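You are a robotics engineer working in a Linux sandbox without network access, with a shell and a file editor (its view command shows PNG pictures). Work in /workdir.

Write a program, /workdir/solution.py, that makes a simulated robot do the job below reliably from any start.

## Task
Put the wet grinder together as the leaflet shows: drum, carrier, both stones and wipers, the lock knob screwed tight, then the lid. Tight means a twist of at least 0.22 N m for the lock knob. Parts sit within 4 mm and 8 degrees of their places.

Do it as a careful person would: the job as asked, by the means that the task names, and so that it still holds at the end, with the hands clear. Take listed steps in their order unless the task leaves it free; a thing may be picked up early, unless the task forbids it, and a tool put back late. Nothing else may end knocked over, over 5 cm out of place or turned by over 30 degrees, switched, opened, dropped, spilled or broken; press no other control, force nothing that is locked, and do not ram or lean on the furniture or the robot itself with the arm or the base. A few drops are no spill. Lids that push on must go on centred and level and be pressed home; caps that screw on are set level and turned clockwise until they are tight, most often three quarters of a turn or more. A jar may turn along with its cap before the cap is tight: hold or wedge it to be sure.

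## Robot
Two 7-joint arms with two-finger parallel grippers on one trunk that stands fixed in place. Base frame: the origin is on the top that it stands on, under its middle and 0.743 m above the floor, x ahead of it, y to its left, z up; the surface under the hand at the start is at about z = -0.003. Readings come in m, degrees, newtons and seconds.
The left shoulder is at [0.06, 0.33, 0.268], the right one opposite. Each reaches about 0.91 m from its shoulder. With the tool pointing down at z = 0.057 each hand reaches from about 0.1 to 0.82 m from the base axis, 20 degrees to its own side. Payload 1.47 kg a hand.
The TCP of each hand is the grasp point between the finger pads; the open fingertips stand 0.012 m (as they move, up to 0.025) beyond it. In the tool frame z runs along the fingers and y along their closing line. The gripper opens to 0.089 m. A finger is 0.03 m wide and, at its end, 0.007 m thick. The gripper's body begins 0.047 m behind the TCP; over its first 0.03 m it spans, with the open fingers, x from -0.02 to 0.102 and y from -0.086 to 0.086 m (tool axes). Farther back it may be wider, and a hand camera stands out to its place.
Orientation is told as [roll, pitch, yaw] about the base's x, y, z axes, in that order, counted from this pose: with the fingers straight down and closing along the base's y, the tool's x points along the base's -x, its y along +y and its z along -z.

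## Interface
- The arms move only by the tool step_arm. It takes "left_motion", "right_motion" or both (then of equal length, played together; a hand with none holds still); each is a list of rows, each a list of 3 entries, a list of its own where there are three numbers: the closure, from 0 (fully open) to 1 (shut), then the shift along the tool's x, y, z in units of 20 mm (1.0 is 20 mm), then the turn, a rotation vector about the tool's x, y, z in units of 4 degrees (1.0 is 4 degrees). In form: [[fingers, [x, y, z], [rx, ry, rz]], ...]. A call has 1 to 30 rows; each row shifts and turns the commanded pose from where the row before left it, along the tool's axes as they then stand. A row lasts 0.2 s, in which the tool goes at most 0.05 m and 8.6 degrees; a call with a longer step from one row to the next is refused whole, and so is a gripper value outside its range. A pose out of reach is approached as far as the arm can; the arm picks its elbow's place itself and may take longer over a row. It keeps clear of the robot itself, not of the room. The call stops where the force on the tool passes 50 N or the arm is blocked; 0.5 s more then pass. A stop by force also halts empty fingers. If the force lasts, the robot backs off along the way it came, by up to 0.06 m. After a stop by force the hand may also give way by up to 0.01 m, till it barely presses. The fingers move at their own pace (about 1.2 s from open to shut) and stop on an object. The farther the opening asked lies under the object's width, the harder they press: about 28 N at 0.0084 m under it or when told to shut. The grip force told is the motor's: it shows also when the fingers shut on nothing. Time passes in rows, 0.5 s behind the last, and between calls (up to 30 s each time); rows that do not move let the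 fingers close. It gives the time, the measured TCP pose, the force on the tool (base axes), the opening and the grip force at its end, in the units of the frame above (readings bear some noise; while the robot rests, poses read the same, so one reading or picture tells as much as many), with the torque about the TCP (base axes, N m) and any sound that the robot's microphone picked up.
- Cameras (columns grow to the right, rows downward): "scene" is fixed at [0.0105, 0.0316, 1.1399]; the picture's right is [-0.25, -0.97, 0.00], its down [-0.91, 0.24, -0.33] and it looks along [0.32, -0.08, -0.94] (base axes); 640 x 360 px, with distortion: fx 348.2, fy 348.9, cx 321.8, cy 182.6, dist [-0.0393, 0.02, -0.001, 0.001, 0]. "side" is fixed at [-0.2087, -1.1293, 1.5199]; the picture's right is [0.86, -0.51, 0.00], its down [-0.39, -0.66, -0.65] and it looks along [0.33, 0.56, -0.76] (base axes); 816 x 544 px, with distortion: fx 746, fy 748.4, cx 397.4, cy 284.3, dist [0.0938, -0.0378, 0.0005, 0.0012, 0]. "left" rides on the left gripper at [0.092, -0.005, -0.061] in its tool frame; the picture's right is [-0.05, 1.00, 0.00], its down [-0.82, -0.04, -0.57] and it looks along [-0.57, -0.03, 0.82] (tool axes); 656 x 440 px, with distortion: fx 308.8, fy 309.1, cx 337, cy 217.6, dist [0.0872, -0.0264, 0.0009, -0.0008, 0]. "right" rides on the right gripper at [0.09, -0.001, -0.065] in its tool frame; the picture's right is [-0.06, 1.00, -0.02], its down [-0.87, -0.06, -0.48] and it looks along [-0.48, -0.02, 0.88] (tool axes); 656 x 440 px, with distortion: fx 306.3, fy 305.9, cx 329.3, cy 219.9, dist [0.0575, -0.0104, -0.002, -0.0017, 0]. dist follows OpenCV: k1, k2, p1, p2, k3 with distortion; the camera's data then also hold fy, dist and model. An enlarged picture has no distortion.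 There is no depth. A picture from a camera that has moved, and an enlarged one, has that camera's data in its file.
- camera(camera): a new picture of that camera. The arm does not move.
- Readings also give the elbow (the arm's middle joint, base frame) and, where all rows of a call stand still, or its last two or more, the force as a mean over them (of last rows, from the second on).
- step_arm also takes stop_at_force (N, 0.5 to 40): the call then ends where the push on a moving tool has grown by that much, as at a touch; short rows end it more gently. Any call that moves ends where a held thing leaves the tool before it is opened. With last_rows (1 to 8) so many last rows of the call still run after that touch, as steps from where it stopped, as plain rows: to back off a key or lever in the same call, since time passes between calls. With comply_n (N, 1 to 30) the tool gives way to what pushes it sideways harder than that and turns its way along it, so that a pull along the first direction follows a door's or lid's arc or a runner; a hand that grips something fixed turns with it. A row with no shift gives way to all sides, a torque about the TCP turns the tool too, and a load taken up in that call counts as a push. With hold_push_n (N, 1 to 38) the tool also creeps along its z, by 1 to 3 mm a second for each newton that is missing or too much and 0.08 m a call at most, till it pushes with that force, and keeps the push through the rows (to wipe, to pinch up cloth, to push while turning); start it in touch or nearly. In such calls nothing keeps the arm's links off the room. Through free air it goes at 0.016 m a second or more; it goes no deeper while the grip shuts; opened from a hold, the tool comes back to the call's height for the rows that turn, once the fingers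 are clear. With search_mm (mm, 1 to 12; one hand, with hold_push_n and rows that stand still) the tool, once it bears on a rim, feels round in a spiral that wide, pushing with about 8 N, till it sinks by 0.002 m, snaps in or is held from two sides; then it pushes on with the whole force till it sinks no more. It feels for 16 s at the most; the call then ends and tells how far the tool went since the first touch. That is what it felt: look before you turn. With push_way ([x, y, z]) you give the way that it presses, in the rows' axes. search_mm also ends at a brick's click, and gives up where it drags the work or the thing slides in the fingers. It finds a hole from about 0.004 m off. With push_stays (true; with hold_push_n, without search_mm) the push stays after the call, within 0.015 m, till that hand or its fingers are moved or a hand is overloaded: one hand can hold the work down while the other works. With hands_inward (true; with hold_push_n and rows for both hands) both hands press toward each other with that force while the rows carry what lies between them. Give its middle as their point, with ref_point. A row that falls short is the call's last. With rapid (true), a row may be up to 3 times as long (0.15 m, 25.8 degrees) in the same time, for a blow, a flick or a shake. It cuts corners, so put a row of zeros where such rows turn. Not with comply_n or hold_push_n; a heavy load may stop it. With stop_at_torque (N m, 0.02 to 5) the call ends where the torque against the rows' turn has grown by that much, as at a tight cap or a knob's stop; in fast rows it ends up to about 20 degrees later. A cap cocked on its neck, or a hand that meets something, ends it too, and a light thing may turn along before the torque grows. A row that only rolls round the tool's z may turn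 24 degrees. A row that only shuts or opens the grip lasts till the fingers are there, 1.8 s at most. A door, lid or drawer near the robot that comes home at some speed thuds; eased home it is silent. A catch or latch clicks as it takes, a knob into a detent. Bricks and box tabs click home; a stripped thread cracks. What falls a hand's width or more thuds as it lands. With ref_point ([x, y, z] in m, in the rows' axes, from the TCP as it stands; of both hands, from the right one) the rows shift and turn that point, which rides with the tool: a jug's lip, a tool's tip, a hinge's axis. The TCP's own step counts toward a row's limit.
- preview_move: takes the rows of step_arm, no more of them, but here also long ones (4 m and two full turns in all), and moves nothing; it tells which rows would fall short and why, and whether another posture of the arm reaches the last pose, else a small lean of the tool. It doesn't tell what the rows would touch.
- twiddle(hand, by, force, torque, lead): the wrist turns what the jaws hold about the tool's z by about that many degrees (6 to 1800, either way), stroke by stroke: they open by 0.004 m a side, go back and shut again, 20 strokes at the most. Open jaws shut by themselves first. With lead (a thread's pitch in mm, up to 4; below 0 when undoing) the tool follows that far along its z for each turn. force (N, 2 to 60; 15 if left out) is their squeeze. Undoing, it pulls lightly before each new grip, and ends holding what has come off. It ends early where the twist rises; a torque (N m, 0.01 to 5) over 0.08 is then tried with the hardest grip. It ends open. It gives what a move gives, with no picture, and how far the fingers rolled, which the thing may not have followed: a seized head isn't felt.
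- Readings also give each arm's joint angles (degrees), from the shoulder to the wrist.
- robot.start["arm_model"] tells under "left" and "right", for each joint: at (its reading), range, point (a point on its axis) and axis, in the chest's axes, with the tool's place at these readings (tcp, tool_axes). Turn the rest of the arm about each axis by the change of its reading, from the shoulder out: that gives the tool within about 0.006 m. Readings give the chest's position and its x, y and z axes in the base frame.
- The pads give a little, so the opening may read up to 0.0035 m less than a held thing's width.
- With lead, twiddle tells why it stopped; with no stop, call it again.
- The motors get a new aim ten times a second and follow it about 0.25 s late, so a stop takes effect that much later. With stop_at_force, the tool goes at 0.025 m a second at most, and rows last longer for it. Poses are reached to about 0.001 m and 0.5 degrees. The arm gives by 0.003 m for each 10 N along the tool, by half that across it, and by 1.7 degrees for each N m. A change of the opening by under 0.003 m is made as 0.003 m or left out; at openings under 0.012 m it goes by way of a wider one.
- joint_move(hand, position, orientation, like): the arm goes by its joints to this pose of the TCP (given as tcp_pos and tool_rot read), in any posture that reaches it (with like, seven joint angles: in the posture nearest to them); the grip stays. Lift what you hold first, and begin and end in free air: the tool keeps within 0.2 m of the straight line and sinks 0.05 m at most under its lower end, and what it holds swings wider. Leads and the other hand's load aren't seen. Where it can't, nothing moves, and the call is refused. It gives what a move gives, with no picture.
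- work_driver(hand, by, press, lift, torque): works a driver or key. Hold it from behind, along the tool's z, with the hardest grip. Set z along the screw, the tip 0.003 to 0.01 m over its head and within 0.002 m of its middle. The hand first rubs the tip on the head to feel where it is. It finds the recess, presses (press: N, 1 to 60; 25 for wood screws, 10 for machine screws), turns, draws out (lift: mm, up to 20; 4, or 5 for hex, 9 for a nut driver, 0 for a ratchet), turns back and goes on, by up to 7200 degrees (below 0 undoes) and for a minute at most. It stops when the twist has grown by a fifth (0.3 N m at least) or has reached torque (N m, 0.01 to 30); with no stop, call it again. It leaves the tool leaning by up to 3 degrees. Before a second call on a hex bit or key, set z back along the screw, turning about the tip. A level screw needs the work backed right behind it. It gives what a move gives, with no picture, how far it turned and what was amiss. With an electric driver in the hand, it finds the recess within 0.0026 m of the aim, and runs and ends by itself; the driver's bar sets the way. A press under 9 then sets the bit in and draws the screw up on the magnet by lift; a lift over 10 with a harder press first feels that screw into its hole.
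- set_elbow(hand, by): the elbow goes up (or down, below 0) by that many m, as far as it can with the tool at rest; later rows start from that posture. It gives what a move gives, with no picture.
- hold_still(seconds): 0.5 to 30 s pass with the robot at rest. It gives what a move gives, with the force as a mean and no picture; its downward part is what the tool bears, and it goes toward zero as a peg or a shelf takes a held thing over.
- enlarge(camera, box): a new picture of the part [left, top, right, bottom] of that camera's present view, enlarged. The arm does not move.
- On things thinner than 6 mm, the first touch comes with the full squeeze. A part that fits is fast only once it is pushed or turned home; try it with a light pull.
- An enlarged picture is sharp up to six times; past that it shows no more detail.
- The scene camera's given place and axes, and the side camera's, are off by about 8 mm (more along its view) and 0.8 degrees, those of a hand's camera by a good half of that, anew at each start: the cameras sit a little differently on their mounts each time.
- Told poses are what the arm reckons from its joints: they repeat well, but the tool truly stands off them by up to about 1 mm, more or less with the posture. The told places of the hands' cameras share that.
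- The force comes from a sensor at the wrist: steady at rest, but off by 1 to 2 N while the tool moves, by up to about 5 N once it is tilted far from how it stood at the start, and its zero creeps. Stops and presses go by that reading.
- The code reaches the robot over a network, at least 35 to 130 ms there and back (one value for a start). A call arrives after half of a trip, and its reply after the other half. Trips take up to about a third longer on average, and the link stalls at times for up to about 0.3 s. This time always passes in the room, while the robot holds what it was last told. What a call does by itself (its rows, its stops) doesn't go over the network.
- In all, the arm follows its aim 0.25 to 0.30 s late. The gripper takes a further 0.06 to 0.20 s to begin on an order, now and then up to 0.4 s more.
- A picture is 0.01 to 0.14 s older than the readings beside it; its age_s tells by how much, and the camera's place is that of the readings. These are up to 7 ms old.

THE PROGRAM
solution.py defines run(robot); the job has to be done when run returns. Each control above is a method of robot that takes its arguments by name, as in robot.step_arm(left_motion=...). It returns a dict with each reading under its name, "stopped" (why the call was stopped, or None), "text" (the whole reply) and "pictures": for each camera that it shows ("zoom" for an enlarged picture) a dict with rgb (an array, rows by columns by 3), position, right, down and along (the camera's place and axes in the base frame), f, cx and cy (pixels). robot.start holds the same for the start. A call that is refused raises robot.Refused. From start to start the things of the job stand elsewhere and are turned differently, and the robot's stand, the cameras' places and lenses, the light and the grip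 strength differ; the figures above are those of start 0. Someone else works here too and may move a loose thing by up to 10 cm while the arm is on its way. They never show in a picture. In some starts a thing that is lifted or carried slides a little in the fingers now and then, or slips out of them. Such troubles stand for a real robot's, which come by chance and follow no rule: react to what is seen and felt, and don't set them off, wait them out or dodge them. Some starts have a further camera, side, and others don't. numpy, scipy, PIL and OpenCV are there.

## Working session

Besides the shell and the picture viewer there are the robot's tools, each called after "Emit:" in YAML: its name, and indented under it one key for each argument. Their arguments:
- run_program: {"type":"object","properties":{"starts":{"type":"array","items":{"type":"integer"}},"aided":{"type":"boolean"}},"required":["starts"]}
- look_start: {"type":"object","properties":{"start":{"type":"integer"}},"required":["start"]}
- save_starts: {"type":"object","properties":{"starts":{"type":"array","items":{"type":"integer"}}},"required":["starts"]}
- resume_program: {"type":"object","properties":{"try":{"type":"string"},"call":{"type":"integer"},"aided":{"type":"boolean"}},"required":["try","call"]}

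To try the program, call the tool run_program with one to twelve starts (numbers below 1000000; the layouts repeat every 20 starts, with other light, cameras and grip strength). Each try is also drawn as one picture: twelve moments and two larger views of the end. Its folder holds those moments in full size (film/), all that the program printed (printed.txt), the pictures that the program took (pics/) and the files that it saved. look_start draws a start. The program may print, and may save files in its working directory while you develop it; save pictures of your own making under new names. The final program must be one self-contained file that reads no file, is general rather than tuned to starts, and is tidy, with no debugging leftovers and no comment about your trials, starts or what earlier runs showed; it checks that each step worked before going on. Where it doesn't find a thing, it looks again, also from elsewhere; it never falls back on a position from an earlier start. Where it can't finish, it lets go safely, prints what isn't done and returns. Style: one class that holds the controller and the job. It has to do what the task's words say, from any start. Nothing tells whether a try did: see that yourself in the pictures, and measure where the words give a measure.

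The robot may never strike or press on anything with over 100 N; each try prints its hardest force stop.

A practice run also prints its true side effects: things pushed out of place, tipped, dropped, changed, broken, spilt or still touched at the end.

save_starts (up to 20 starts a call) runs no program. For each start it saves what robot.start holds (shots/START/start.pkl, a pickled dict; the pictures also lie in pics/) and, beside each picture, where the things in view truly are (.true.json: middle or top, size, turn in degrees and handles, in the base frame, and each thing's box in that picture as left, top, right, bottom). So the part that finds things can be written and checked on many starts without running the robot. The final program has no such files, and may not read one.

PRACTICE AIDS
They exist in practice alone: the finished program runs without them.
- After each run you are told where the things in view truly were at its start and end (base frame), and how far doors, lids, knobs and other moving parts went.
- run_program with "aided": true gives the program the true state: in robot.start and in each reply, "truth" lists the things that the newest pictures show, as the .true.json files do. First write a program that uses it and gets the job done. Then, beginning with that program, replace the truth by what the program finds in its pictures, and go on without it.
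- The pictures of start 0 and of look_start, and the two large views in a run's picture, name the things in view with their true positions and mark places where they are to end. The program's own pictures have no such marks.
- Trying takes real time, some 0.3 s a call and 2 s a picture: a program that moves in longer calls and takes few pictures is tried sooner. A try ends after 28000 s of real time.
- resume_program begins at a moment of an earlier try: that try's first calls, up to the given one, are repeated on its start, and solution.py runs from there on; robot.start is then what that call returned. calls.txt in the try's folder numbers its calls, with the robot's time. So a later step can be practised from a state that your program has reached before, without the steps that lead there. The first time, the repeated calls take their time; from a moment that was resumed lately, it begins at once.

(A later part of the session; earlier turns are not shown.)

```bash
cd /workdir; sed -n 420,860p solution.py
```

```text
                                *(solid + [60, y, 0] for solid in foot for y in (-330, 330))])


# ---------------------------------------------------------------- what is known of the parts

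SIDES = {"left": 1, "right": -1}
OTHER = {"left": "right", "right": "left"}
ORDER = ("drum", "carrier", "stone", "stone", "wiper", "wiper", "knob", "lid")
STAND = stand_model()
MODELS = {"base": base_model(), "drum": drum_model(), "carrier": carrier_model(), "stone": stone_model(),
          "wiper": wiper_model(), "knob": knob_model(), "lid": lid_model(), "holder": holder_model()}

# The turn about z, in degrees, after which a part looks the same; 0 where it is round.
PERIODS = {"base": 360, "drum": 0, "carrier": 180, "stone": 180, "wiper": 180, "knob": 60, "lid": 0}

# How a part stands out: its tint, the solids that show it, their middle and radius, and what looks alike.
LOOKS = {
    "base": Bag(tint=(1, -1, -0.7, 0), patch=MODELS["base"].solids[:5:4], middle=(0, 153.6, 109), radius=45, alike=()),
    "drum": Bag(tint=(-1, -1, -1, 0), patch=[lathe([(89, 106)]) / 1000], middle=(0, 0, 106), radius=80,
                alike=("stand", "base", "lid", "carrier")),
    "lid": Bag(tint=(1, -1, 0, 0), patch=MODELS["lid"].solids[1:3], middle=(0, 0, 37), radius=12,
               alike=("base", "knob")),
    "carrier": Bag(tint=(-1, -1, -1, 0), patch=MODELS["carrier"].solids, middle=(0, 0, 45), radius=50,
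                   alike=("stand", "base", "drum", "lid", "stone", "holder")),
    "knob": Bag(tint=(1, -1, 0, 0), patch=MODELS["knob"].solids, middle=(0, 0, 13), radius=16,
                alike=("base", "lid")),
    "stone": Bag(tint=(-1, -1, 0, 6), patch=MODELS["stone"].solids, middle=(0, 0, 0), radius=24,
                 alike=("stand", "base", "drum", "carrier")),
    "wiper": Bag(tint=(1, 0.3, 0.5, 0), patch=MODELS["wiper"].solids, middle=(0, 0, -25), radius=16,
                 alike=("base", "lid", "knob")),
}

# Where a part ends: what carries it and its places on that; then, as heights above such a place: where it first
# meets something, the lowest and highest that the hand may aim for, and where it has surely gone in; and how far
# off it may be seen to sit.
PLACES = {
    "drum": Bag(host="base", seats=[(0, 0, 71.3)], entry=107, aims=(-3, 0), taken=3.5, play=4),
    "carrier": Bag(host="base", seats=[(0, 0, 85.9)], entry=92, aims=(-3, 0), taken=3.5, play=4),
    "stone": Bag(host="carrier", seats=[(44.4, 0, 19.3), (-44.4, 0, 19.3)], entry=96, aims=(0, 18), taken=20, play=4),
    "wiper": Bag(host="carrier", seats=[(0, 58.3, 84.3), (0, -58.3, 84.3)], entry=90, aims=(0, 42), taken=60, play=7),
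    "knob": Bag(host="base", seats=[(0, 0, 165.5)], entry=30, aims=(-3, 0), taken=11.3, play=3.5),
    "lid": Bag(host="drum", seats=[(0, 0, 100.7)], entry=9, aims=(0.7, 0.7), taken=3, play=4),
}

# How far a fitted part that carries others may have shifted (mm) and turned (degrees) about its bearing.
WOBBLE = {"base": [1.5, 1.5, 0.1, 0.01, 0.01, 0.01], "drum": [1, 1, 0.3, 0.1, 0.1, 0.1],
          "carrier": [0.6, 0.6, 0.3, 2, 1, 2.5]}

# Where a part is held: the point, the tool's yaws, the width, how far the fingertips pass the point, and a cost.
GRIPS = {
    "drum": [((0, 0, 64), range(0, 360, 30), 22.1, 14, 0)],
    "carrier": [((0, 0, 73.5), (90, 270), 24, 7.5, 0), ((0, 58, 60), (90, 270), 14.7, 10, 8),
                ((0, -58, 60), (90, 270), 14.7, 10, 8), ((0, 0, 22), (0, 180), 58.9, 10, 8)],
    "stone": [((0, 0, 0), (0, 180), 46.2, 4.5, 0), ((0, 0, 0), (90, 270), 60.7, 12, 8)],
    "wiper": [((0, 0, -8), (0, 180), 33.3, 7, 3), ((0, 0, -8), (90, 270), 12.9, 7, 0),
              ((0, 0, -40), (0, 180), 24, 10, 10), ((0, 0, -72), (0, 180), 24, 10, 10)],
    "knob": [((0, 0, 14.5), range(0, 360, 60), 30, 7, 0), ((0, 0, 14.5), range(30, 360, 60), 35, 7, 8)],
    "lid": [((0, 0, 41), range(0, 360, 30), 22.7, 9, 0)],
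}
WALL = Bag(radius=86.5, height=88, width=5, gap=24)  # where and how each of two hands pinches the drum
AWKWARD = 8  # a grip that costs this much serves only to set a part down anew
STEEPEST = 56  # how far the tool may lean, in degrees
PITCH, TORQUE = 1.25, 0.33  # the lock knob's thread in mm, and the twist that it is given in N m
PATIENCE = 12  # tries for one part

# Spots on the table (x, y to the hand's side, yaw, slant) that each hand looks at, round by round.
VANTAGES = ([(0.36, 0.36, 90, 8), (0.36, 0.12, 130, 8)],
            [(0.2, 0.52, 20, 8), (0.5, 0.3, -90, 8), (0.24, 0.06, -20, 8)],
            [(0.3, 0.4, -130, 8), (0.42, 0.04, 60, 8)],
            [(0.15, 0.85, 0, 20), (0.48, 0.75, 0, 20), (0.64, 0.42, 0, 20), (0.58, 0.08, 0, 20), (0.1, 0, 0, 8)])


def orientations(kind, tumbled):
    """The ways a part may be turned: standing, or lying anyhow."""
    spins = [rot([0, 0, spin]) for spin in range(0, PERIODS[kind] or 1, 15 if tumbled else 5)]
    if not tumbled:
        return spins
    z, around = np.linspace(-0.995, 0.995, 200), np.arange(200) * np.pi * (3 - np.sqrt(5))
    ups = np.c_[np.sqrt(1 - z ** 2) * np.cos(around), np.sqrt(1 - z ** 2) * np.sin(around), z]
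    return [align(UP, up) @ spin for up in ups for spin in spins]


def astray(kind, A, B):
    """The angle between two poses of a part, its symmetry allowed for."""
    D = inv(A) @ B
    if kind == "stone":
        return np.degrees(np.arccos(min(1, abs(D[0, 0]))))
    twist = wrap(heading(D[:3, 0]), PERIODS[kind]) if PERIODS[kind] else 0
    return max(angle(D[:3, 2], UP), abs(twist))


def tilt(kind, T):
    """How far a part is from standing, in degrees."""
    return abs(90 - angle(T[:3, 0], UP)) if kind == "stone" else angle(T[:3, 2], UP)


def cheapest(options):
    """The options that are possible, in the order of their cost."""
    return sorted((option for option in options if option.cost < np.inf), key=lambda option: option.cost)


# ---------------------------------------------------------------- the job

class Grinder:
    """Drives both arms and puts the grinder together.

    Each known thing has a kind and a pose; while a hand holds it, the pose is in that tool's frame.
    While both hands carry a thing, helper is the second hand's pose in the frame of the one that leads.
    A step that fails raises RuntimeError; the job then goes on from what is still known.
    """

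    def __init__(self, robot):
        self.robot = robot
        self.now = dict(robot.start)
        self.shoulder, self.mount, self.lens = {}, {}, {}
        for hand in SIDES:
            point = robot.start["arm_model"][hand]["point"][1]
            self.shoulder[hand] = np.add(robot.start["chest position"], point)
            self.lens[hand] = make_view(robot.start["pictures"][hand])
            self.mount[hand] = inv(self.tool(hand)) @ self.lens[hand].told
        self.error = {hand: np.eye(4) for hand in SIDES}
        self.closure = {hand: 0.0 for hand in SIDES}
        self.asked = {hand: self.tool(hand) for hand in SIDES}
        self.scale, self.table = 1.08, -0.005
        self.things, self.traces, self.unseen, self.spots = [], [], [], []
        self.random = np.random.default_rng(0)
        self.tries = self.drum_lifts = 0
        self.helper = None

    # ------------------------------------------------------------ readings

    def call(self, control, **arguments):
        reply = getattr(self.robot, control)(**arguments)
        self.now.update(reply)
        return reply

    def tool(self, hand):
        turned = Rotation.from_euler("xyz", self.now[hand + "_tool_rot"], degrees=True).as_matrix()
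        return pose(turned @ DOWN, self.now[hand + "_tcp_pos"])

    def aim(self, hand):
        """The pose from which the next rows count; the tool follows it in steps of 1 mm and half a degree."""
        D = inv(self.tool(hand)) @ self.asked[hand]
        return self.tool(hand) @ nudge([*np.clip(D[:3, 3] * 1000, -0.55, 0.55), *np.clip(rotvec(D), -0.28, 0.28)])

    def gap(self, hand):
        return self.now[hand + "_finger_gap"] * 1000

    def camera(self, hand):
        return self.tool(hand) @ self.mount[hand] @ self.error[hand]

    def mm(self, *lengths):
        """Metres on the actual set for nominal mm."""
        return np.squeeze(lengths) * self.scale / 1000

    def where(self, thing):
        return self.tool(thing.hand) @ thing.pose if thing.hand else thing.pose

    def corners(self, thing, T=None):
        return apply((self.where(thing) if T is None else T) @ sized(self.scale), MODELS[thing.kind].corners)

    def load(self, hand):
        return next((thing for thing in self.things if thing.hand == hand), None)

    def known(self, kind):
        return [thing for thing in self.things if thing.kind == kind]

    def fitted(self, kind):
        return [thing for thing in self.known(kind) if thing.seat is not None]

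    def loose(self):
        return [thing for thing in self.things if thing.kind in ORDER and thing.seat is None]

    def clutter(self, but):
        """Points all over the things that stand on the table."""
        return np.vstack([apply(thing.pose @ sized(self.scale), MODELS[thing.kind].cloud[::5])
                          for thing in self.things if not thing.hand and thing is not but])

    def forget(self, thing):
        """Drops a thing from what is known, leaving a trace of where it last stood."""
        self.things = [other for other in self.things if other is not thing]
        self.traces.append((thing.kind, apply(thing.home, self.mm(*LOOKS[thing.kind].middle))))

    def lost(self, thing, why):
        """Forgets where a thing is; gives the error to raise."""
        self.forget(thing)
        return RuntimeError(f"the {thing.kind} {why}")

    # ------------------------------------------------------------ motion

    def polar(self, hand, T):
        """A tool pose as radius, azimuth, height, yaw and leans, all as seen from the arm's foot."""
        out = T[:3, 3] - self.shoulder[hand]
        lean = align(UP, -T[:3, 2])
        yaw = heading((lean.T @ T[:3, :3] @ DOWN)[:, 0])
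        leans = rot([0, 0, -heading(out)]) @ rotvec(lean)
        return np.array([norm(out[:2]), heading(out), T[2, 3], (yaw - heading(out)) % 360, *leans[:2]])

    def from_polar(self, hand, c):
        around = rot([0, 0, c[1]])
        place = self.shoulder[hand] * [1, 1, 0] + around @ [c[0], 0, c[2]]
        return pose(facing(c[1] + c[3], around @ [*c[4:], 0]), place)

    def polar_now(self, hand):
        """The present pose, its yaw counted the way the wrist is wound."""
        c = self.polar(hand, self.tool(hand))
        wound = 180 + SIDES[hand] * self.now[hand + "_joint angles"][6]
        c[3] = wound + wrap(c[3] - wound)
        return c

    def rows(self, hand, path):
        """The rows for a path. The arm takes shifts in tenths of a mm, so what is left over is carried on."""
        here, rows = self.aim(hand), []
        for T in path:
            D = inv(here) @ T
            D[:3, 3] = np.round(D[:3, 3], 4)
            here = here @ D
            rows.append([self.closure[hand], list(D[:3, 3] / 0.02), list(rotvec(D) / 4)])
        return rows

    def play(self, hand, path, **options):
        """Runs the tool along a path of poses; tells why it was stopped, if it was."""
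        paths = {hand: path} if self.helper is None else {hand: path, OTHER[hand]: [T @ self.helper for T in path]}
        rows = {arm: self.rows(arm, paths[arm]) for arm in paths}
        for first in range(0, len(path), 30):
            motions = {arm + "_motion": rows[arm][first:first + 30] for arm in paths}
            stopped = self.call("step_arm", **motions, **options)["stopped"]
            if stopped:
                self.asked.update({arm: self.tool(arm) for arm in paths})
                return stopped
        self.asked.update({arm: paths[arm][-1] for arm in paths})
        return None

    def stay(self, hand, rows, **options):
        return self.play(hand, [self.aim(hand)] * rows, **options)

    def move(self, hand, T, pace=0.02, **options):
        """A straight move at pace m a row."""
        start = self.aim(hand)
        D = inv(start) @ T
        count = int(max(norm(D[:3, 3]) / pace, norm(rotvec(D)) / 6)) + 1
        return self.play(hand, [between(start, T, k / count) for k in range(1, count + 1)] + [T] * 2, **options)

    def settle(self, hand, T):
        """Moves through free air till the tool reads as asked."""
        for tolerance in (0.0003, 0.0003, 0.0015):
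            if self.move(hand, T):
                break
            if norm((self.aim(hand) - T)[:3, 3]) < tolerance:
                return
        raise RuntimeError(f"the {hand} hand does not get there")

    def grip(self, hand, gap):
        """Sets the opening in mm; 0 holds."""
        for arm in [hand] if self.helper is None else SIDES:
            self.closure[arm] = float(np.clip(1 - gap / OPEN, 0, 1))
        self.stay(hand, 1)

    def cruise(self, T, thing=None, held=None):
        """The TCP height from which the hand and its load pass over everything."""
        points = hand_model(46).corners
        if thing:
            points = np.vstack([points, self.corners(thing, thing.pose if held is None else held)])
        tops = [self.corners(other)[:, 2].max() for other in self.things if not other.hand]
        return max([self.table + self.mm(178), *tops]) + 0.025 - (points @ T[2, :3]).min()

    def route(self, hand, a, T, thing=None, held=None):
        """The corners of the way from a to pose T, in polar form: up, round the arm's foot and down."""
        b = self.polar(hand, T)
        height = max(self.cruise(self.from_polar(hand, c), thing, held) for c in np.linspace(a, b, 5))
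        return [a, np.r_[a[:2], max(a[2], height), a[3:]], np.r_[b[:2], max(b[2], height), b[3:]], b]

    def travel(self, hand, T):
        """Goes to a pose over the top of everything, with the other arm out of the way."""
        self.park(OTHER[hand])
        if not self.sweep(hand, T) or abs(self.now[hand + "_joint angles"][0]) > 155:
            self.unwind(hand)
            if not self.sweep(hand, T):
                raise RuntimeError(f"the {hand} hand does not reach")

    def unwind(self, hand):
        """Backs away from the arms' feet, rises and tries for the plainest posture, far from the joints' ends."""
        for at in self.shoulder.values():
            out = (self.tool(hand)[:3, 3] - at) * [1, 1, 0]
            if norm(out) < 0.18:
                self.move(hand, shift(*out * 0.3 + UP * 0.02) @ self.tool(hand), 0.005, stop_at_force=5)
        radius, azimuth, _, yaw, *leans = self.polar_now(hand)
        height = self.cruise(self.tool(hand), self.load(hand)) + 0.07
        self.sweep(hand, self.from_polar(hand, [np.clip(radius, 0.4, 0.5), azimuth, height, yaw, *leans]))
        plain = [-SIDES[hand] * azimuth, 0, 0, 90, 0, 90, SIDES[hand] * (yaw - 180)]
        with suppress(self.robot.Refused):
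            self.call("set_elbow", hand=hand, by=0.3)
            self.call("joint_move", hand=hand, position=self.now[hand + "_tcp_pos"],
                      orientation=self.now[hand + "_tool_rot"], like=plain)
        self.asked[hand] = self.tool(hand)

    def sweep(self, hand, T):
        """Follows the route to a pose; tells whether the tool got there."""
        corners, path = self.route(hand, self.polar_now(hand), T, self.load(hand)), []
        for a, b in zip(corners, corners[1:]):
            marks = [self.from_polar(hand, c) for c in np.linspace(a, b, 11)]
            steps = [inv(A) @ B for A, B in zip(marks, marks[1:])]
            count = np.ceil(14 * max(max(norm(D[:3, 3]) / 0.04, norm(rotvec(D)) / 7.5) for D in steps) - 1e-3)
            eased = 0.5 - 0.5 * np.cos(np.linspace(0, np.pi, int(count) + 1)[1:])
            path += [self.from_polar(hand, a + (b - a) * share) for share in eased]
        stopped = self.play(hand, path + [T] * 3)
        if stopped:
            raise RuntimeError(stopped)
        return norm(self.tool(hand)[:3, 3] - T[:3, 3]) < 0.015

    def park(self, hand):
        T = self.from_polar(hand, [0.26, 50 * SIDES[hand], 0.4, 180 - 60 * SIDES[hand], 0, 0])
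        if norm(self.tool(hand)[:3, 3] - T[:3, 3]) > 0.02:
            self.sweep(hand, T)

    # ------------------------------------------------------------ reach and room

    def wrist(self, hand, T):
        """Where the forearm ends at a tool pose, from the shoulder."""
        out = T[:3, 3] - 0.247 * T[:3, 2] - self.shoulder[hand]
        across = out * [1, 1, 0] - T[:3, 2] * (out[:2] @ T[:2, 2])
        return out - 0.076 * across / norm(across)

    def strain(self, hand, T):
        """How awkward a pose is for an arm; infinite where it is surely out of reach."""
        wrist = norm(self.wrist(hand, T))
        _, azimuth, _, yaw, sideways, _ = self.polar(hand, T)
        if not 0.115 < wrist < 0.65 or abs(yaw - 180) > 168 or abs(azimuth) > 125:
            return np.inf
        return (max(0, 0.17 - wrist) * 40 + max(0, wrist - 0.45) * 5 + max(0, wrist - 0.6) * 60
                + ((yaw - 180) / 170) ** 4 + abs(sideways) / 60)

    def reaches(self, hand, stops, thing=None, held=None):
        """Whether the arm can go from stop to stop, high enough for a load."""
        self.park(OTHER[hand])
        here, path = self.polar_now(hand), []
        for T in stops:
            _, a, b, here = self.route(hand, here, T, thing, held)
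            path += [self.from_polar(hand, c) for c in np.linspace(a, b, 5)] + [T]
        return self.previewed({hand: path})

    def previewed(self, paths):
        try:
            reply = self.robot.preview_move(**{hand + "_motion": self.rows(hand, paths[hand]) for hand in paths})
        except self.robot.Refused:
            return False
        return "every row is in reach" in reply["text"]

    def apart(self, model, M, but=None, limit=0.01):
        """How near a model comes to the table and what stands on it, up to a limit; below zero inside."""
        least = min(limit, apply(M, model.corners)[:, 2].min() - self.table)
        others = [(MODELS[thing.kind], thing.pose @ sized(self.scale))
                  for thing in self.things if not thing.hand and thing is not but]
        for other, N in [(STAND, shift(z=self.table)), *others]:
            least = clearance(model, apply(inv(M) @ N, other.cloud), least)
            least = clearance(other, apply(inv(N) @ M, model.cloud), least)
            if least < 0:
                break
        return least

    def room(self, hand, T, gap, but=None):
        """How near the hand comes to anything.

        It has no room where the forearm is near a thing, or where it leans out over the leaflet behind the base.
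        """
        wrist = self.wrist(hand, T)
        elbow = wrist / 2 + UP * np.sqrt(max(0, 0.325 ** 2 - wrist @ wrist / 4))
        forearm = self.shoulder[hand] + np.linspace(wrist, elbow, 4)[:3, None]
        tip, heel = apply(inv(self.known("base")[0].pose) @ T, [[0, 0, 0], [0, 0, -0.29]])[:, 1]
        if heel > max(tip, 0.1) + 0.13 or (norm(self.clutter(but) - forearm).min(1) < (0.11, 0.085, 0.08)).any():
            return 0.0
        return self.apart(hand_model(round(gap)), T, but)

    # ------------------------------------------------------------ seeing

    def viewpoint(self, hand, target, yaw, slant, distance):
        """The tool pose that shows a target from a distance, slant degrees off the vertical."""
        mount = self.mount[hand]
        ray = mount[:3, :3] @ rot([5, 0, 0]) @ UP
        pitch = rot([0, np.degrees(np.arctan2(-ray[0], ray[2])) - slant, 0])
        at = np.array(target, float)
        for _ in range(8):
            R = rot([0, 0, heading(at - self.shoulder[hand]) + yaw]) @ pitch @ DOWN
            T = pose(R, target - R @ (mount[:3, 3] + ray * distance))
            at = (at + T[:3, 3]) / 2
        return T

    def visit(self, hand, T):
        """Goes to a pose if it is in reach."""
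        if self.strain(hand, T) == np.inf or not self.reaches(hand, [T]):
            return False
        self.travel(hand, T)
        if self.closure[hand]:
            self.grip(hand, OPEN)
        return True

    def look(self, hand, points=None):
        """A picture from a hand, enlarged round some points if they are given."""
        size = np.array(self.lens[hand].rgb.shape[1::-1])
        middle = half = size / 2
        if points is not None:
            pixels = np.clip(project(self.lens[hand], apply(inv(self.camera(hand)), points)), 0, size)
            half = half * np.clip((np.ptp(pixels, axis=0) * 1.08 / size).max() + 0.04, 1 / 6, 1)
            middle = np.clip((pixels.min(0) + pixels.max(0)) / 2, half, size - half)
        frame = [int(v) for v in (*(middle - half), *(middle + half))]
        view = make_view(self.call("enlarge", camera=hand, box=frame)["pictures"]["zoom"])
        view.hand, view.gap, view.tool = hand, self.gap(hand), view.told @ inv(self.mount[hand])
        return view

    def eye(self, view):
        return view.told @ self.error[view.hand]

    def screen(self, view, thing):
        """Notes in a view what may hide the thing; the lid is clear."""
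        eye = self.eye(view)
        view.screens = [(hand_model(round(view.gap)), inv(view.tool) @ eye)]
        view.screens += [(MODELS[other.kind], inv(self.where(other) @ sized(self.scale)) @ eye)
                         for other in self.things if other is not thing and other.kind != "lid"]

    def refine(self, thing, views, T, spread, reach, frame=None):
        """Fits a thing to views from pose T on; gives the pose and the share of its outline that agrees.

        spread is how far it may have shifted (mm) and turned (degrees), in a frame or else about its origin.
        """
        for view in views:
            self.screen(view, thing)
        frame = shift(*T[:3, 3]) if frame is None else frame
        cameras, rest = [inv(self.eye(view)) @ frame for view in views], inv(frame) @ T @ sized(self.scale)

        def place(x):
            slips = [shift(*x[6 + 2 * k:8 + 2 * k] / 1000) for k in range(len(views))]
            return [slip @ camera @ nudge(x) @ rest for slip, camera in zip(slips, cameras)]

        slack = [0.3 if len(views) > 1 else 0.01] * 2 * len(views)
        sights = [(view, MODELS[thing.kind]) for view in views]
        x, shown, agreed = fit(sights, place, [*spread, *slack], narrowing(reach, 0.7))
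        return frame @ nudge(x) @ inv(frame) @ T, agreed.sum() / max(shown.sum(), 30 * len(views))

    def calibrate(self, base):
        """Measures the cameras' mounting, the set's size and the table's height on the fingers and the base."""
        fingers, views = [], []
```

```bash
cd /workdir; sed -n 860,1270p solution.py
```

```text
        fingers, views = [], []
        start = base.pose @ sized(self.scale)
        for hand, side in SIDES.items():
            for yaw, slant, distance in ((130, 48, 0.26), (80, 10, 0.4), (10, 14, 0.27), (-70, 35, 0.4),
                                         (-120, 48, 0.27)):
                T = self.viewpoint(hand, apply(start, [0, 0, 0.12]), 180 - side * yaw, slant, distance)
                if self.visit(hand, T):
                    shown = MODELS["base"].solids[:5 if distance > 0.3 else 4]
                    views.append(self.look(hand, apply(start, np.vstack(shown))))
                    self.screen(views[-1], base)
                    for tip in paired([box(-20, 20, 38, 60, -22, 20) / 1000]) if distance > 0.3 else ():
                        fingers.append(self.look(hand, apply(self.tool(hand), tip)))
        if len(views) < 4:
            return False
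        best = self.solve_calibration(start, views, fingers)
        for yaw in (0, -6, 6, -12, 12, 0):
            other = self.solve_calibration(best.base @ turn(z=yaw), views, fingers)
            best = max(best, other, key=lambda result: result.share)
        if best.share > 0.84:
            self.error, self.scale, self.table = best.errors, norm(best.base[:3, 0]), best.base[2, 3]
            base.pose = best.base @ sized(1 / self.scale)
        return best.share > 0.84

    def solve_calibration(self, start, views, fingers):
        """Fits the cameras' errors and the base's pose and size to views of the base and the fingers."""
        def unpack(x):
            errors = {"left": nudge(x[:6]), "right": nudge(x[6:12])}
            return errors, start @ nudge([*x[12:15], 0, 0, x[15]]) @ sized(1 + x[16] / 100)

        def place(x):
            errors, T = unpack(x)
            cameras = {hand: inv(self.mount[hand] @ errors[hand]) for hand in SIDES}
            return ([cameras[view.hand] @ inv(view.tool @ nudge(x[17 + 6 * k:])) @ T for k, view in enumerate(views)]
                    + [cameras[view.hand] for view in fingers])

        sights = [(view, MODELS["base"]) for view in views] + [(view, hand_model(OPEN)) for view in fingers]
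        spread = [4, 4, 6, 0.4, 0.4, 0.4] * 2 + [10, 10, 6, 4, 5] + [0.25, 0.25, 0.25, 0.03, 0.03, 0.03] * len(views)
        x, shown, agreed = fit(sights, place, spread, narrowing(20, 0.5))
        errors, T = unpack(x)
        return Bag(errors=errors, base=T, share=(agreed / (shown + 1))[:len(views)].mean())

    # ------------------------------------------------------------ finding

    def tinted(self, view, kind, distance, masked):
        """A coarse copy of a view with the tint of a kind, blank where the robot and masked kinds are."""
        view = shrunk(view, min(1, distance / view.f / 0.0015))
        tint, camera = tint_map(view.rgb, LOOKS[kind].tint), inv(self.eye(view))
        others = [(hand_model(round(view.gap)), view.tool)] + [(STAND, shift(z=self.table))] * ("stand" in masked)
        others += [(MODELS[thing.kind], self.where(thing) @ sized(self.scale))
                   for thing in self.things if thing.kind in masked]
        cover = sum(silhouette(view, model.solids, camera @ M, tint.shape) for model, M in others)
        view.free = cv2.dilate(cover, np.ones((3, 3))) == 0
        view.tint = np.where(view.free, tint, np.median(tint[view.free] if view.free.any() else tint))
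        return view

    def pixels(self, view, points):
        """For each point its pixel's number in a view, and whether that shows it."""
        pixels = project(view, apply(inv(self.eye(view)), points))
        shown = inside(view, pixels)
        column, row = np.where(shown[:, None], np.round(pixels), 0).astype(int).T
        return row * view.rgb.shape[1] + column, shown & view.free[row, column]

    def blobs(self, kind, views, masked, reach):
        """The places within a reach where views agree on a blob of the kind's tint, the clearest first."""
        look = LOOKS[kind]
        radius, step = self.mm(look.radius), max(0.005, self.mm(look.radius) / 6)
        rest = self.table + self.mm(look.middle[2]) - MODELS[kind].corners[:, 2].min() * self.scale
        points = lattice(np.arange(-0.1, 0.85, step), np.arange(-1.1, 1.1, step), np.arange(0.005, 0.24, 0.012))
        away = np.min([norm(points[:, :2] - at[:2]) for at in self.shoulder.values()], 0)
        points = points[away < np.where(points[:, 2] < 0.04, reach, 0.72)]
        total, count = 0, 0.7
        for view in views:
            distance = view.told[2, 3] - rest
            view = self.tinted(view, kind, distance, masked)
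            size = radius * view.f / distance
            index, shown = self.pixels(view, points)
            tint = np.maximum(view.tint, np.median(view.tint))
            total += (blur(tint, 0.5 * size) - blur(tint, 1.3 * size)).ravel()[index] * shown
            count += shown
        score = total / count * np.interp(np.abs(points[:, 2] - rest), (0.01, 0.04), (1, 0.75))
        while True:
            best = points[score.argmax()]
            yield best
            score[norm((points - best) * [1, 1, 0.4]) < 2 * radius] = -np.inf

    def match(self, kind, views, seed, turns, masked):
        """Distinct poses near a seed at which the kind's silhouette stands out from its rim, the best first."""
        look = LOOKS[kind]
        points = seed + lattice(*[np.arange(-15, 16) * 0.003] * 3)
        body = shift(*-self.mm(*look.middle))
        span = norm(np.vstack(look.patch) * self.scale + body[:3, 3]).max()
        lenses = []
        for view in views:
            camera = inv(self.eye(view))
            centre = apply(camera, seed)
            view = self.tinted(view, kind, norm(centre), masked)
            if inside(view, project(view, centre)):
                half = int(1.25 * span * view.f / centre[2]) + 6
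                canvas = Bag(f=view.f, centre=view.centre - project(view, centre) + half)
                lenses.append((blur(view.tint, 0.8), camera, canvas, (2 * half + 1,) * 2, *self.pixels(view, points)))
        found = []
        for R in turns:
            T, score = pose(R, seed) @ body, np.zeros(len(points))
            for tint, camera, canvas, size, index, shown in lenses:
                mask = silhouette(canvas, look.patch, camera @ T @ sized(self.scale), size)
                rim = cv2.dilate(mask, np.ones((9, 9))) - mask
                kernel = (mask / (mask.sum() + 1) - rim / (rim.sum() + 1)) * mask.sum() ** 0.25
                score += cv2.filter2D(tint, -1, kernel - kernel.mean()).ravel()[index] * shown
            foot = points[:, 2] - seed[2] + apply(T @ sized(self.scale), MODELS[kind].corners)[:, 2].min() - self.table
            score[(foot < -0.006) | (foot > (0.006 if kind == "base" else 0.25))] = -np.inf
            found.append(Bag(score=score.max(), pose=pose(R, points[score.argmax()]) @ body))
        distinct = []
        for guess in sorted(found, key=lambda guess: -guess.score)[:300]:
            if all(astray(kind, guess.pose, other.pose) > 25 for other in distinct) and len(distinct) < 8:
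                distinct.append(guess)
        return distinct

    def inspect(self, point, radius):
        """Enlarged pictures of a spot from two sides."""
        around = point + lattice(*[(-0.012, 0.012)] * 2, (0, 0.02))
        others = [(MODELS[thing.kind], inv(thing.pose @ sized(self.scale)))
                  for thing in self.things if not thing.hand and thing.kind not in ("lid", "holder")]
        options, views, rays = [], [], []
        for hand, yaw, slant in product(SIDES, range(30, 360, 30), (25, 12)):
            T = self.viewpoint(hand, point, yaw, slant, 0.42)
            eye = (T @ self.mount[hand])[:3, 3]
            ends = np.vstack([around, around + 0.2 * (around - eye)])
            crossed = np.any([hidden(model, apply(M, eye), apply(M, ends)) for model, M in others], 0)
            cost = self.strain(hand, T) + 5 * crossed.mean() + 4 * norm(point - self.shoulder[hand])
            if cost < np.inf and not self.load(hand):
                options.append(Bag(cost=cost + self.random.uniform(0, 0.3), hand=hand, tool=T, ray=eye - point))
        for _ in range(min(10, len(options))):
            costs = [option.cost - sum(angle(option.ray, ray) for ray in rays) / 20 for option in options]
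            option = options.pop(int(np.argmin(costs)))
            if self.visit(option.hand, option.tool):
                views.append(self.look(option.hand, point + lattice(*[(-radius, radius)] * 2, (0,))))
                rays.append(option.ray)
                if len(views) == 2:
                    return views
        return []

    def identify(self, thing, views, seed, masked):
        """The pose of a thing that views show near a seed, or None."""
        kind, found = thing.kind, []
        for tumbled in (False, True):
            for guess in self.match(kind, views, seed, orientations(kind, tumbled), masked)[:8 if tumbled else 3]:
                T, share = self.refine(thing, views, guess.pose, [5, 5, 5, *[8 if tumbled else 2] * 2, 8], 8)
                threaded = any(norm((T - goal)[:2, 3]) < 0.008 and T[2, 3] - goal[2, 3] < self.mm(PLACES[kind].entry)
                               for goal in self.seats(kind).values())
                gap = 0 if threaded else self.apart(MODELS[kind], T @ sized(self.scale), *self.known("holder"))
                floats = gap > 0.006 and self.corners(thing, T)[:, 2].min() > self.table + self.mm(40)
                share *= not floats and gap > (-0.006 if tumbled else -0.003)
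                found.append(Bag(pose=T, share=share, score=share - 15 * abs(gap)))
            best = max(found, key=lambda guess: guess.score)
            if best.share > (0.6 if tumbled else 0.68):
                return self.levelled(thing, best.pose)
        return None

    def levelled(self, thing, T):
        """A measured pose, set level and on the table where it nearly is."""
        if thing.kind == "stone":
            T = T @ turn(x=-heading([T[2, 2], T[2, 1]]))
        if tilt(thing.kind, T) < (1 if thing.kind == "lid" else 3):
            T = pose(align(T[:3, 2], UP) @ T[:3, :3], T[:3, 3])
        gap = self.corners(thing, T)[:, 2].min() - self.table
        return shift(z=-gap) @ T if gap < 0.002 else T

    def find(self, kind, seeds, masked, views=()):
        """Looks closer at likely places of a part till one holds it."""
        thing = Bag(kind=kind, pose=None, hand=None, seat=0 if kind == "base" else None)
        for seed in seeds:
            if kind == "base":
                thing.pose = self.match(kind, views, seed, orientations(kind, False), masked)[0].pose
                thing.pose = thing.pose if self.calibrate(thing) else None
            else:
                span = norm(MODELS[kind].corners * self.scale - self.mm(*LOOKS[kind].middle)).max()
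                close = self.inspect(seed, min(span + 0.03, 0.11))
                thing.pose = self.identify(thing, close, seed, masked) if close else None
            if thing.pose is not None:
                if kind not in ("base", "knob"):
                    thing.seat = next((seat for seat, goal in self.seats(kind).items() if self.sits(thing, goal)), None)
                thing.home = thing.pose
                self.things.append(thing)
                return

    def missing(self):
        return [kind for kind in LOOKS for _ in range(max(1, ORDER.count(kind)) - len(self.known(kind)))]

    def survey(self):
        """Finds the missing parts: where they last stood, on the table, where they belong, then from other places.

        A part that does not turn up is looked for again when its turn comes.
        """
        def wanted():
            return [kind for kind in self.missing() if kind not in self.unseen or kind in ("base", *self.to_do()[:1])]

        while self.traces:
            kind, seed = self.traces.pop()
            self.find(kind, [seed], (kind,))
        for attempt, vantages in enumerate(VANTAGES):
            for kind in set(wanted()) & set(self.to_do()[:1]) if attempt == 1 else ():
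                seeds = [apply(goal, self.mm(*LOOKS[kind].middle)) for goal in self.seats(kind).values()]
                self.find(kind, seeds, (kind,))
            if not wanted():
                break
            views = []
            for (hand, side), (x, y, yaw, slant) in product(SIDES.items(), vantages):
                T = self.viewpoint(hand, (x, side * y, self.table), 180 - side * yaw, slant, 0.56)
                if not self.load(hand) and self.visit(hand, T):
                    views.append(self.look(hand))
            for kind in wanted():
                masked = (kind,) if attempt == 1 else (kind, *LOOKS[kind].alike)
                seeds = islice(self.blobs(kind, views, masked, 0.88 if attempt > 1 else 0.72), 4 + attempt)
                if kind == "base" or self.known("base"):
                    self.find(kind, seeds, masked, views)
            if not self.spots and not {"stone", "wiper"} & set(self.missing()):
                self.map_table(views)
        self.unseen = self.missing()

    def map_table(self, views):
        """Notes spots that are surely on the table, and the holder under the stones and wipers."""
        places = [thing.pose[:3, 3] for thing in self.things]
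        self.spots = [np.r_[(a + b)[:2] / 2, self.table] for a, b in combinations_with_replacement(places, 2)]
        stones, wipers = (np.mean([thing.pose[:3, 3] for thing in self.known(kind)], 0) for kind in ("stone", "wiper"))
        T = pose(rot([0, 0, heading(stones - wipers)]), [*(0.6 * stones + 0.4 * wipers)[:2], self.table])
        holder = Bag(kind="holder", pose=T, hand=None, seat=None)
        views = [view for view in views if inside(view, project(view, apply(inv(self.eye(view)), T[:3, 3])), 40)]
        if views:
            holder.pose, share = self.refine(holder, views, T, [6, 6, 0.3, 0.1, 0.1, 4], 12)
            if share > 0.5:
                self.things.append(holder)

    # ------------------------------------------------------------ planning

    def seats(self, kind):
        """The free places for a kind of part, by number."""
        taken = [thing.seat for thing in self.fitted(kind)]
        return {number: pose(rot([0, 0, heading(host.pose[:3, 0])]), apply(host.pose, self.mm(*spot)))
                for host in self.fitted(PLACES[kind].host)
                for number, spot in enumerate(PLACES[kind].seats) if number not in taken}

    def sits(self, thing, goal):
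        """Whether a thing is in a place; its seat would stop it from lying lower than that."""
        off = (thing.pose - goal)[:3, 3] * 1000
        turned = tilt("knob", thing.pose) if thing.kind == "knob" else astray(thing.kind, thing.pose, goal)
        return norm(off * [1, 1, 1 if off[2] > 0 else 0.5]) < PLACES[thing.kind].play and turned < 8

    def hover(self, T):
        return T @ shift(z=-0.06)

    def chance(self):
        """A random cost that grows with the tries, so that a choice that fails is not made for ever."""
        return self.random.uniform(0, np.clip(self.tries - 2, 0, 3))

    def holds(self, thing):
        """The ways in which a hand might take a thing, the easiest first.

        A wiper that points at the hand's camera cannot be measured in the fingers, so it is not fitted that way.
        """
        found, rolls = [], range(-20, 21, 10) if thing.kind == "stone" else [0]
        for point, yaws, width, depth, cost in GRIPS[thing.kind]:
            width *= self.scale
            for yaw, lean, roll in product(yaws, range(-180, 180, 9), rolls):
                at = thing.pose @ turn(x=roll) @ pose(facing(yaw), self.mm(*point)) @ turn(y=lean)
                slope = angle(at[:3, 2], -UP)
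                T = at @ shift(z=self.mm(depth) * (1 - slope / 70) - fingertip(width) / 1000)
                end_on = thing.kind == "wiper" and angle(thing.pose[:3, 2], T[:3, :3] @ (9, 0, -7)) < 24
                for hand in SIDES if slope < STEEPEST else ():
                    strain = max(self.strain(hand, T), self.strain(hand, self.hover(T)))
                    strain += 10 * max(0, norm(apply(T, [0.1, 0, -0.08])[:2] - self.shoulder[hand][:2]) - 0.5)
                    found.append(Bag(cost=cost + strain + (abs(lean) + slope) / 20 + self.chance(), hand=hand, tool=T,
                                     width=width, awkward=cost >= AWKWARD or end_on, gap=None,
                                     height=at[2, 3] - max(0.003, depth / 2000)))
        return cheapest(found)

    def clear(self, thing, hold):
        """Raises a hold off what the thing lies on and chooses the opening; tells whether the hand has room."""
        if hold.gap is not None:
            return hold.gap > 0
        hand, hold.gap = hold.hand, 0
        spare = hold.height - apply(hold.tool, hand_model(round(hold.width)).solids[1])[:, 2].min()
        onward = hold.tool[:2, 0] * hold.tool[2, 0]
        raised = (shift(*onward * min(6 * up, 0.018), up) @ hold.tool for up in np.arange(0, max(spare, 0.001), 0.001))
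        T = next((T for T in raised if self.room(hand, T, hold.width, thing) > 0.0015), None)
        if T is None:
            return False
        way_in = [T @ shift(z=-back) for back in (0, 0.008, 0.02, 0.04)]
        way_in += [shift(z=up) @ self.hover(T) for up in np.arange(5) * 0.04]
        way_out = [shift(z=up) @ T for up in (0.02, 0.05, 0.1)]
        room, gap = max((min(self.room(hand, step, gap) for step in way_in), gap)
                        for gap in (min(hold.width + 16, OPEN), hold.width + 8))
        if room > 0.001 and all(self.room(hand, step, hold.width, thing) > 0.001 for step in way_out):
            hold.tool, hold.gap, hold.held = T, gap, inv(T) @ thing.pose
            hold.cost += max(0, 0.005 - room) * 500
        return hold.gap > 0

    def seating(self, kind, held, goal, near=None):
        """The tool pose that brings a part to a goal; held is the part's pose in the tool's frame.

        Where the part is round, the hand stays upright (stones) or keeps the yaw of the pose near.
        """
        T = goal @ inv(held)
        if kind == "stone":
            down = inv(goal)[:3, :3] @ T[:3, 2]
            return goal @ turn(x=-heading([-down[2], down[1]])) @ inv(held)
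        if near is not None and kind in ("drum", "lid", "knob"):
            return goal @ turn(z=wrap(heading(near[:3, 1]) - heading(T[:3, 1]))) @ inv(held)
        return T

    def lowest(self, thing, hold, T):
        """How far above pose T the hand has room to let go of a thing; None if it cannot be fitted so."""
        if thing.kind == "knob" and (norm(hold.held[:2, 3]) > 0.002 or angle(hold.held[:3, 2], -UP) > 4):
            return None
        for lift in np.arange(0, self.mm(PLACES[thing.kind].aims[1]) + 1e-4, 0.001):
            way = (shift(z=lift + more) @ T for more in (0, 0.01, 0.03))
            if all(self.room(hold.hand, step, hold.width + 4, thing) > 0.001 for step in way):
                return lift
        return None

    def effort(self, hand, T, thing, held):
        """The strain of bringing a load down to a pose."""
        if angle(T[:3, 2], -UP) > STEEPEST:
            return np.inf
        top = shift(z=max(0, self.cruise(T, thing, held) - T[2, 3])) @ T
        return max(self.strain(hand, T), self.strain(hand, top))

    def puts(self, thing, hold):
        """The ways to fit a held thing, the easiest first; the heavy drum would creep if it were spun."""
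        found = []
        for seat, goal in () if hold.awkward else self.seats(thing.kind).items():
            for yaw in range(0, 360, 180 if PERIODS[thing.kind] == 180 else 30):
                T = self.seating(thing.kind, hold.held, goal @ turn(z=yaw))
                spin = angle(T[:3, 0], hold.tool[:3, 0]) / 60 if thing.kind == "drum" else 0
                found.append(Bag(cost=self.effort(hold.hand, T, thing, hold.held) + spin, seat=seat, yaw=yaw, tool=T))
        for put in cheapest(found):
            lift = self.lowest(thing, hold, put.tool)
            if lift is not None:
                put.cost += lift * 100
                yield put

    def beds(self, thing, hand):
        """Free spots for a thing, the handiest first, each with its cost and the frames in which it may lie there.

        A wiper has to lie so that the arm nearer to the grinder can take it by the head with a leaning hand.
        """
        nearer = min(SIDES, key=lambda arm: norm(self.shoulder[arm] - self.known("base")[0].pose[:3, 3]))
        clutter = np.vstack([STAND.cloud, self.clutter(thing)])[:, :2]
        need = np.ptp(MODELS[thing.kind].corners, axis=0).max() * self.scale / 2 + 0.01
        free = [(norm(clutter - spot[:2]).min() - need, norm((spot - self.shoulder[hand])[:2]), spot)
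                for spot in self.spots]

        def takeable(frame):
            T = frame @ pose(DOWN, (0.035, 0, 0.01)) @ turn(y=42) @ shift(z=-0.03)
            return all(self.strain(nearer, step) < 1.5 and self.room(nearer, step, 50, thing) > 0.003
                       for step in (T, self.hover(T), shift(z=0.08) @ self.hover(T)))

        for bed in cheapest(Bag(cost=abs(away - 0.33) * 5 - min(gap, 0.1) * 20 + self.chance(), spot=spot)
                            for gap, away, spot in free if gap > 0):
            frames = (shift(*bed.spot) @ turn(z=yaw) for yaw in range(0, 360, 30))
            bed.frames = [frame for frame in frames if thing.kind != "wiper" or takeable(frame)]
            if bed.frames:
                yield bed

    def rests(self, thing, hold):
        """The ways to set a held thing down; upright is best, but a wiper is tipped onto its wide face."""
        def rate(cost, T):
            W = T @ hold.held
            cost += 15 * (abs(W[2, 2]) - abs(W[2, 0])) if thing.kind == "wiper" else tilt(thing.kind, W) / 4
            return Bag(cost=cost + self.effort(hold.hand, T, thing, hold.held), tool=T)

        found, beds = [], list(islice(self.beds(thing, hold.hand), 3))
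        for lean, roll in product(range(-54, 55, 6), (-25, 0, 25) if thing.kind == "wiper" else [0]):
            T = pose(DOWN) @ turn(x=roll) @ turn(y=lean)
            T = turn(z=-heading((T @ hold.held)[:3, 2])) @ T
            corners = self.corners(thing, T @ hold.held)
            T = shift(*-corners.min(0) - np.ptp(corners, axis=0) * [0.5, 0.5, 0]) @ T
            if apply(T, hand_model(round(hold.width)).corners)[:, 2].min() > 0.001:
                for bed in beds:
                    found += cheapest(rate(bed.cost, frame @ T) for frame in bed.frames)[:1]
        for rest in cheapest(found):
            way = [self.hover(rest.tool), *(shift(z=up) @ rest.tool for up in (0.002, 0.05, 0.1, 0.15))]
            if all(self.room(hold.hand, step, hold.width + 8, thing) > 0.002 for step in way):
                yield rest

    def reachable(self, thing, hold, options):
        """The first of a few ways to put a thing that the arm can go, if need be after unwinding with it."""
        ways = list(islice(options(thing, hold), 3))
        for number, way in enumerate(ways * (2 if thing.hand else 1)):
            if number == len(ways):
                self.unwind(hold.hand)
            if self.reaches(hold.hand, [way.tool], thing, hold.held):
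                return way
        return None

    def plan(self, things):
        """Chooses one of the things and a hold, if any, by which it can be fitted or else set down better."""
        holds = sorted(((thing, hold) for thing in things for hold in self.holds(thing)), key=lambda pair: pair[1].cost)
        for options in (self.puts, self.rests):
            ways = []
            for thing, hold in holds:
                if len(ways) >= 10 and hold.cost > min(way.cost for way in ways):
                    break
                if self.clear(thing, hold):
                    ways += [Bag(cost=hold.cost + put.cost, thing=thing, hold=hold)
                             for put in islice(options(thing, hold), 1)]
            for way in cheapest(ways)[:15]:
                thing, hold = way.thing, way.hold
                if (self.reaches(hold.hand, [self.hover(hold.tool), hold.tool], thing, hold.held)
                        and self.reachable(thing, hold, options)):
                    return thing, hold
        return things[self.tries % len(things)], None
```

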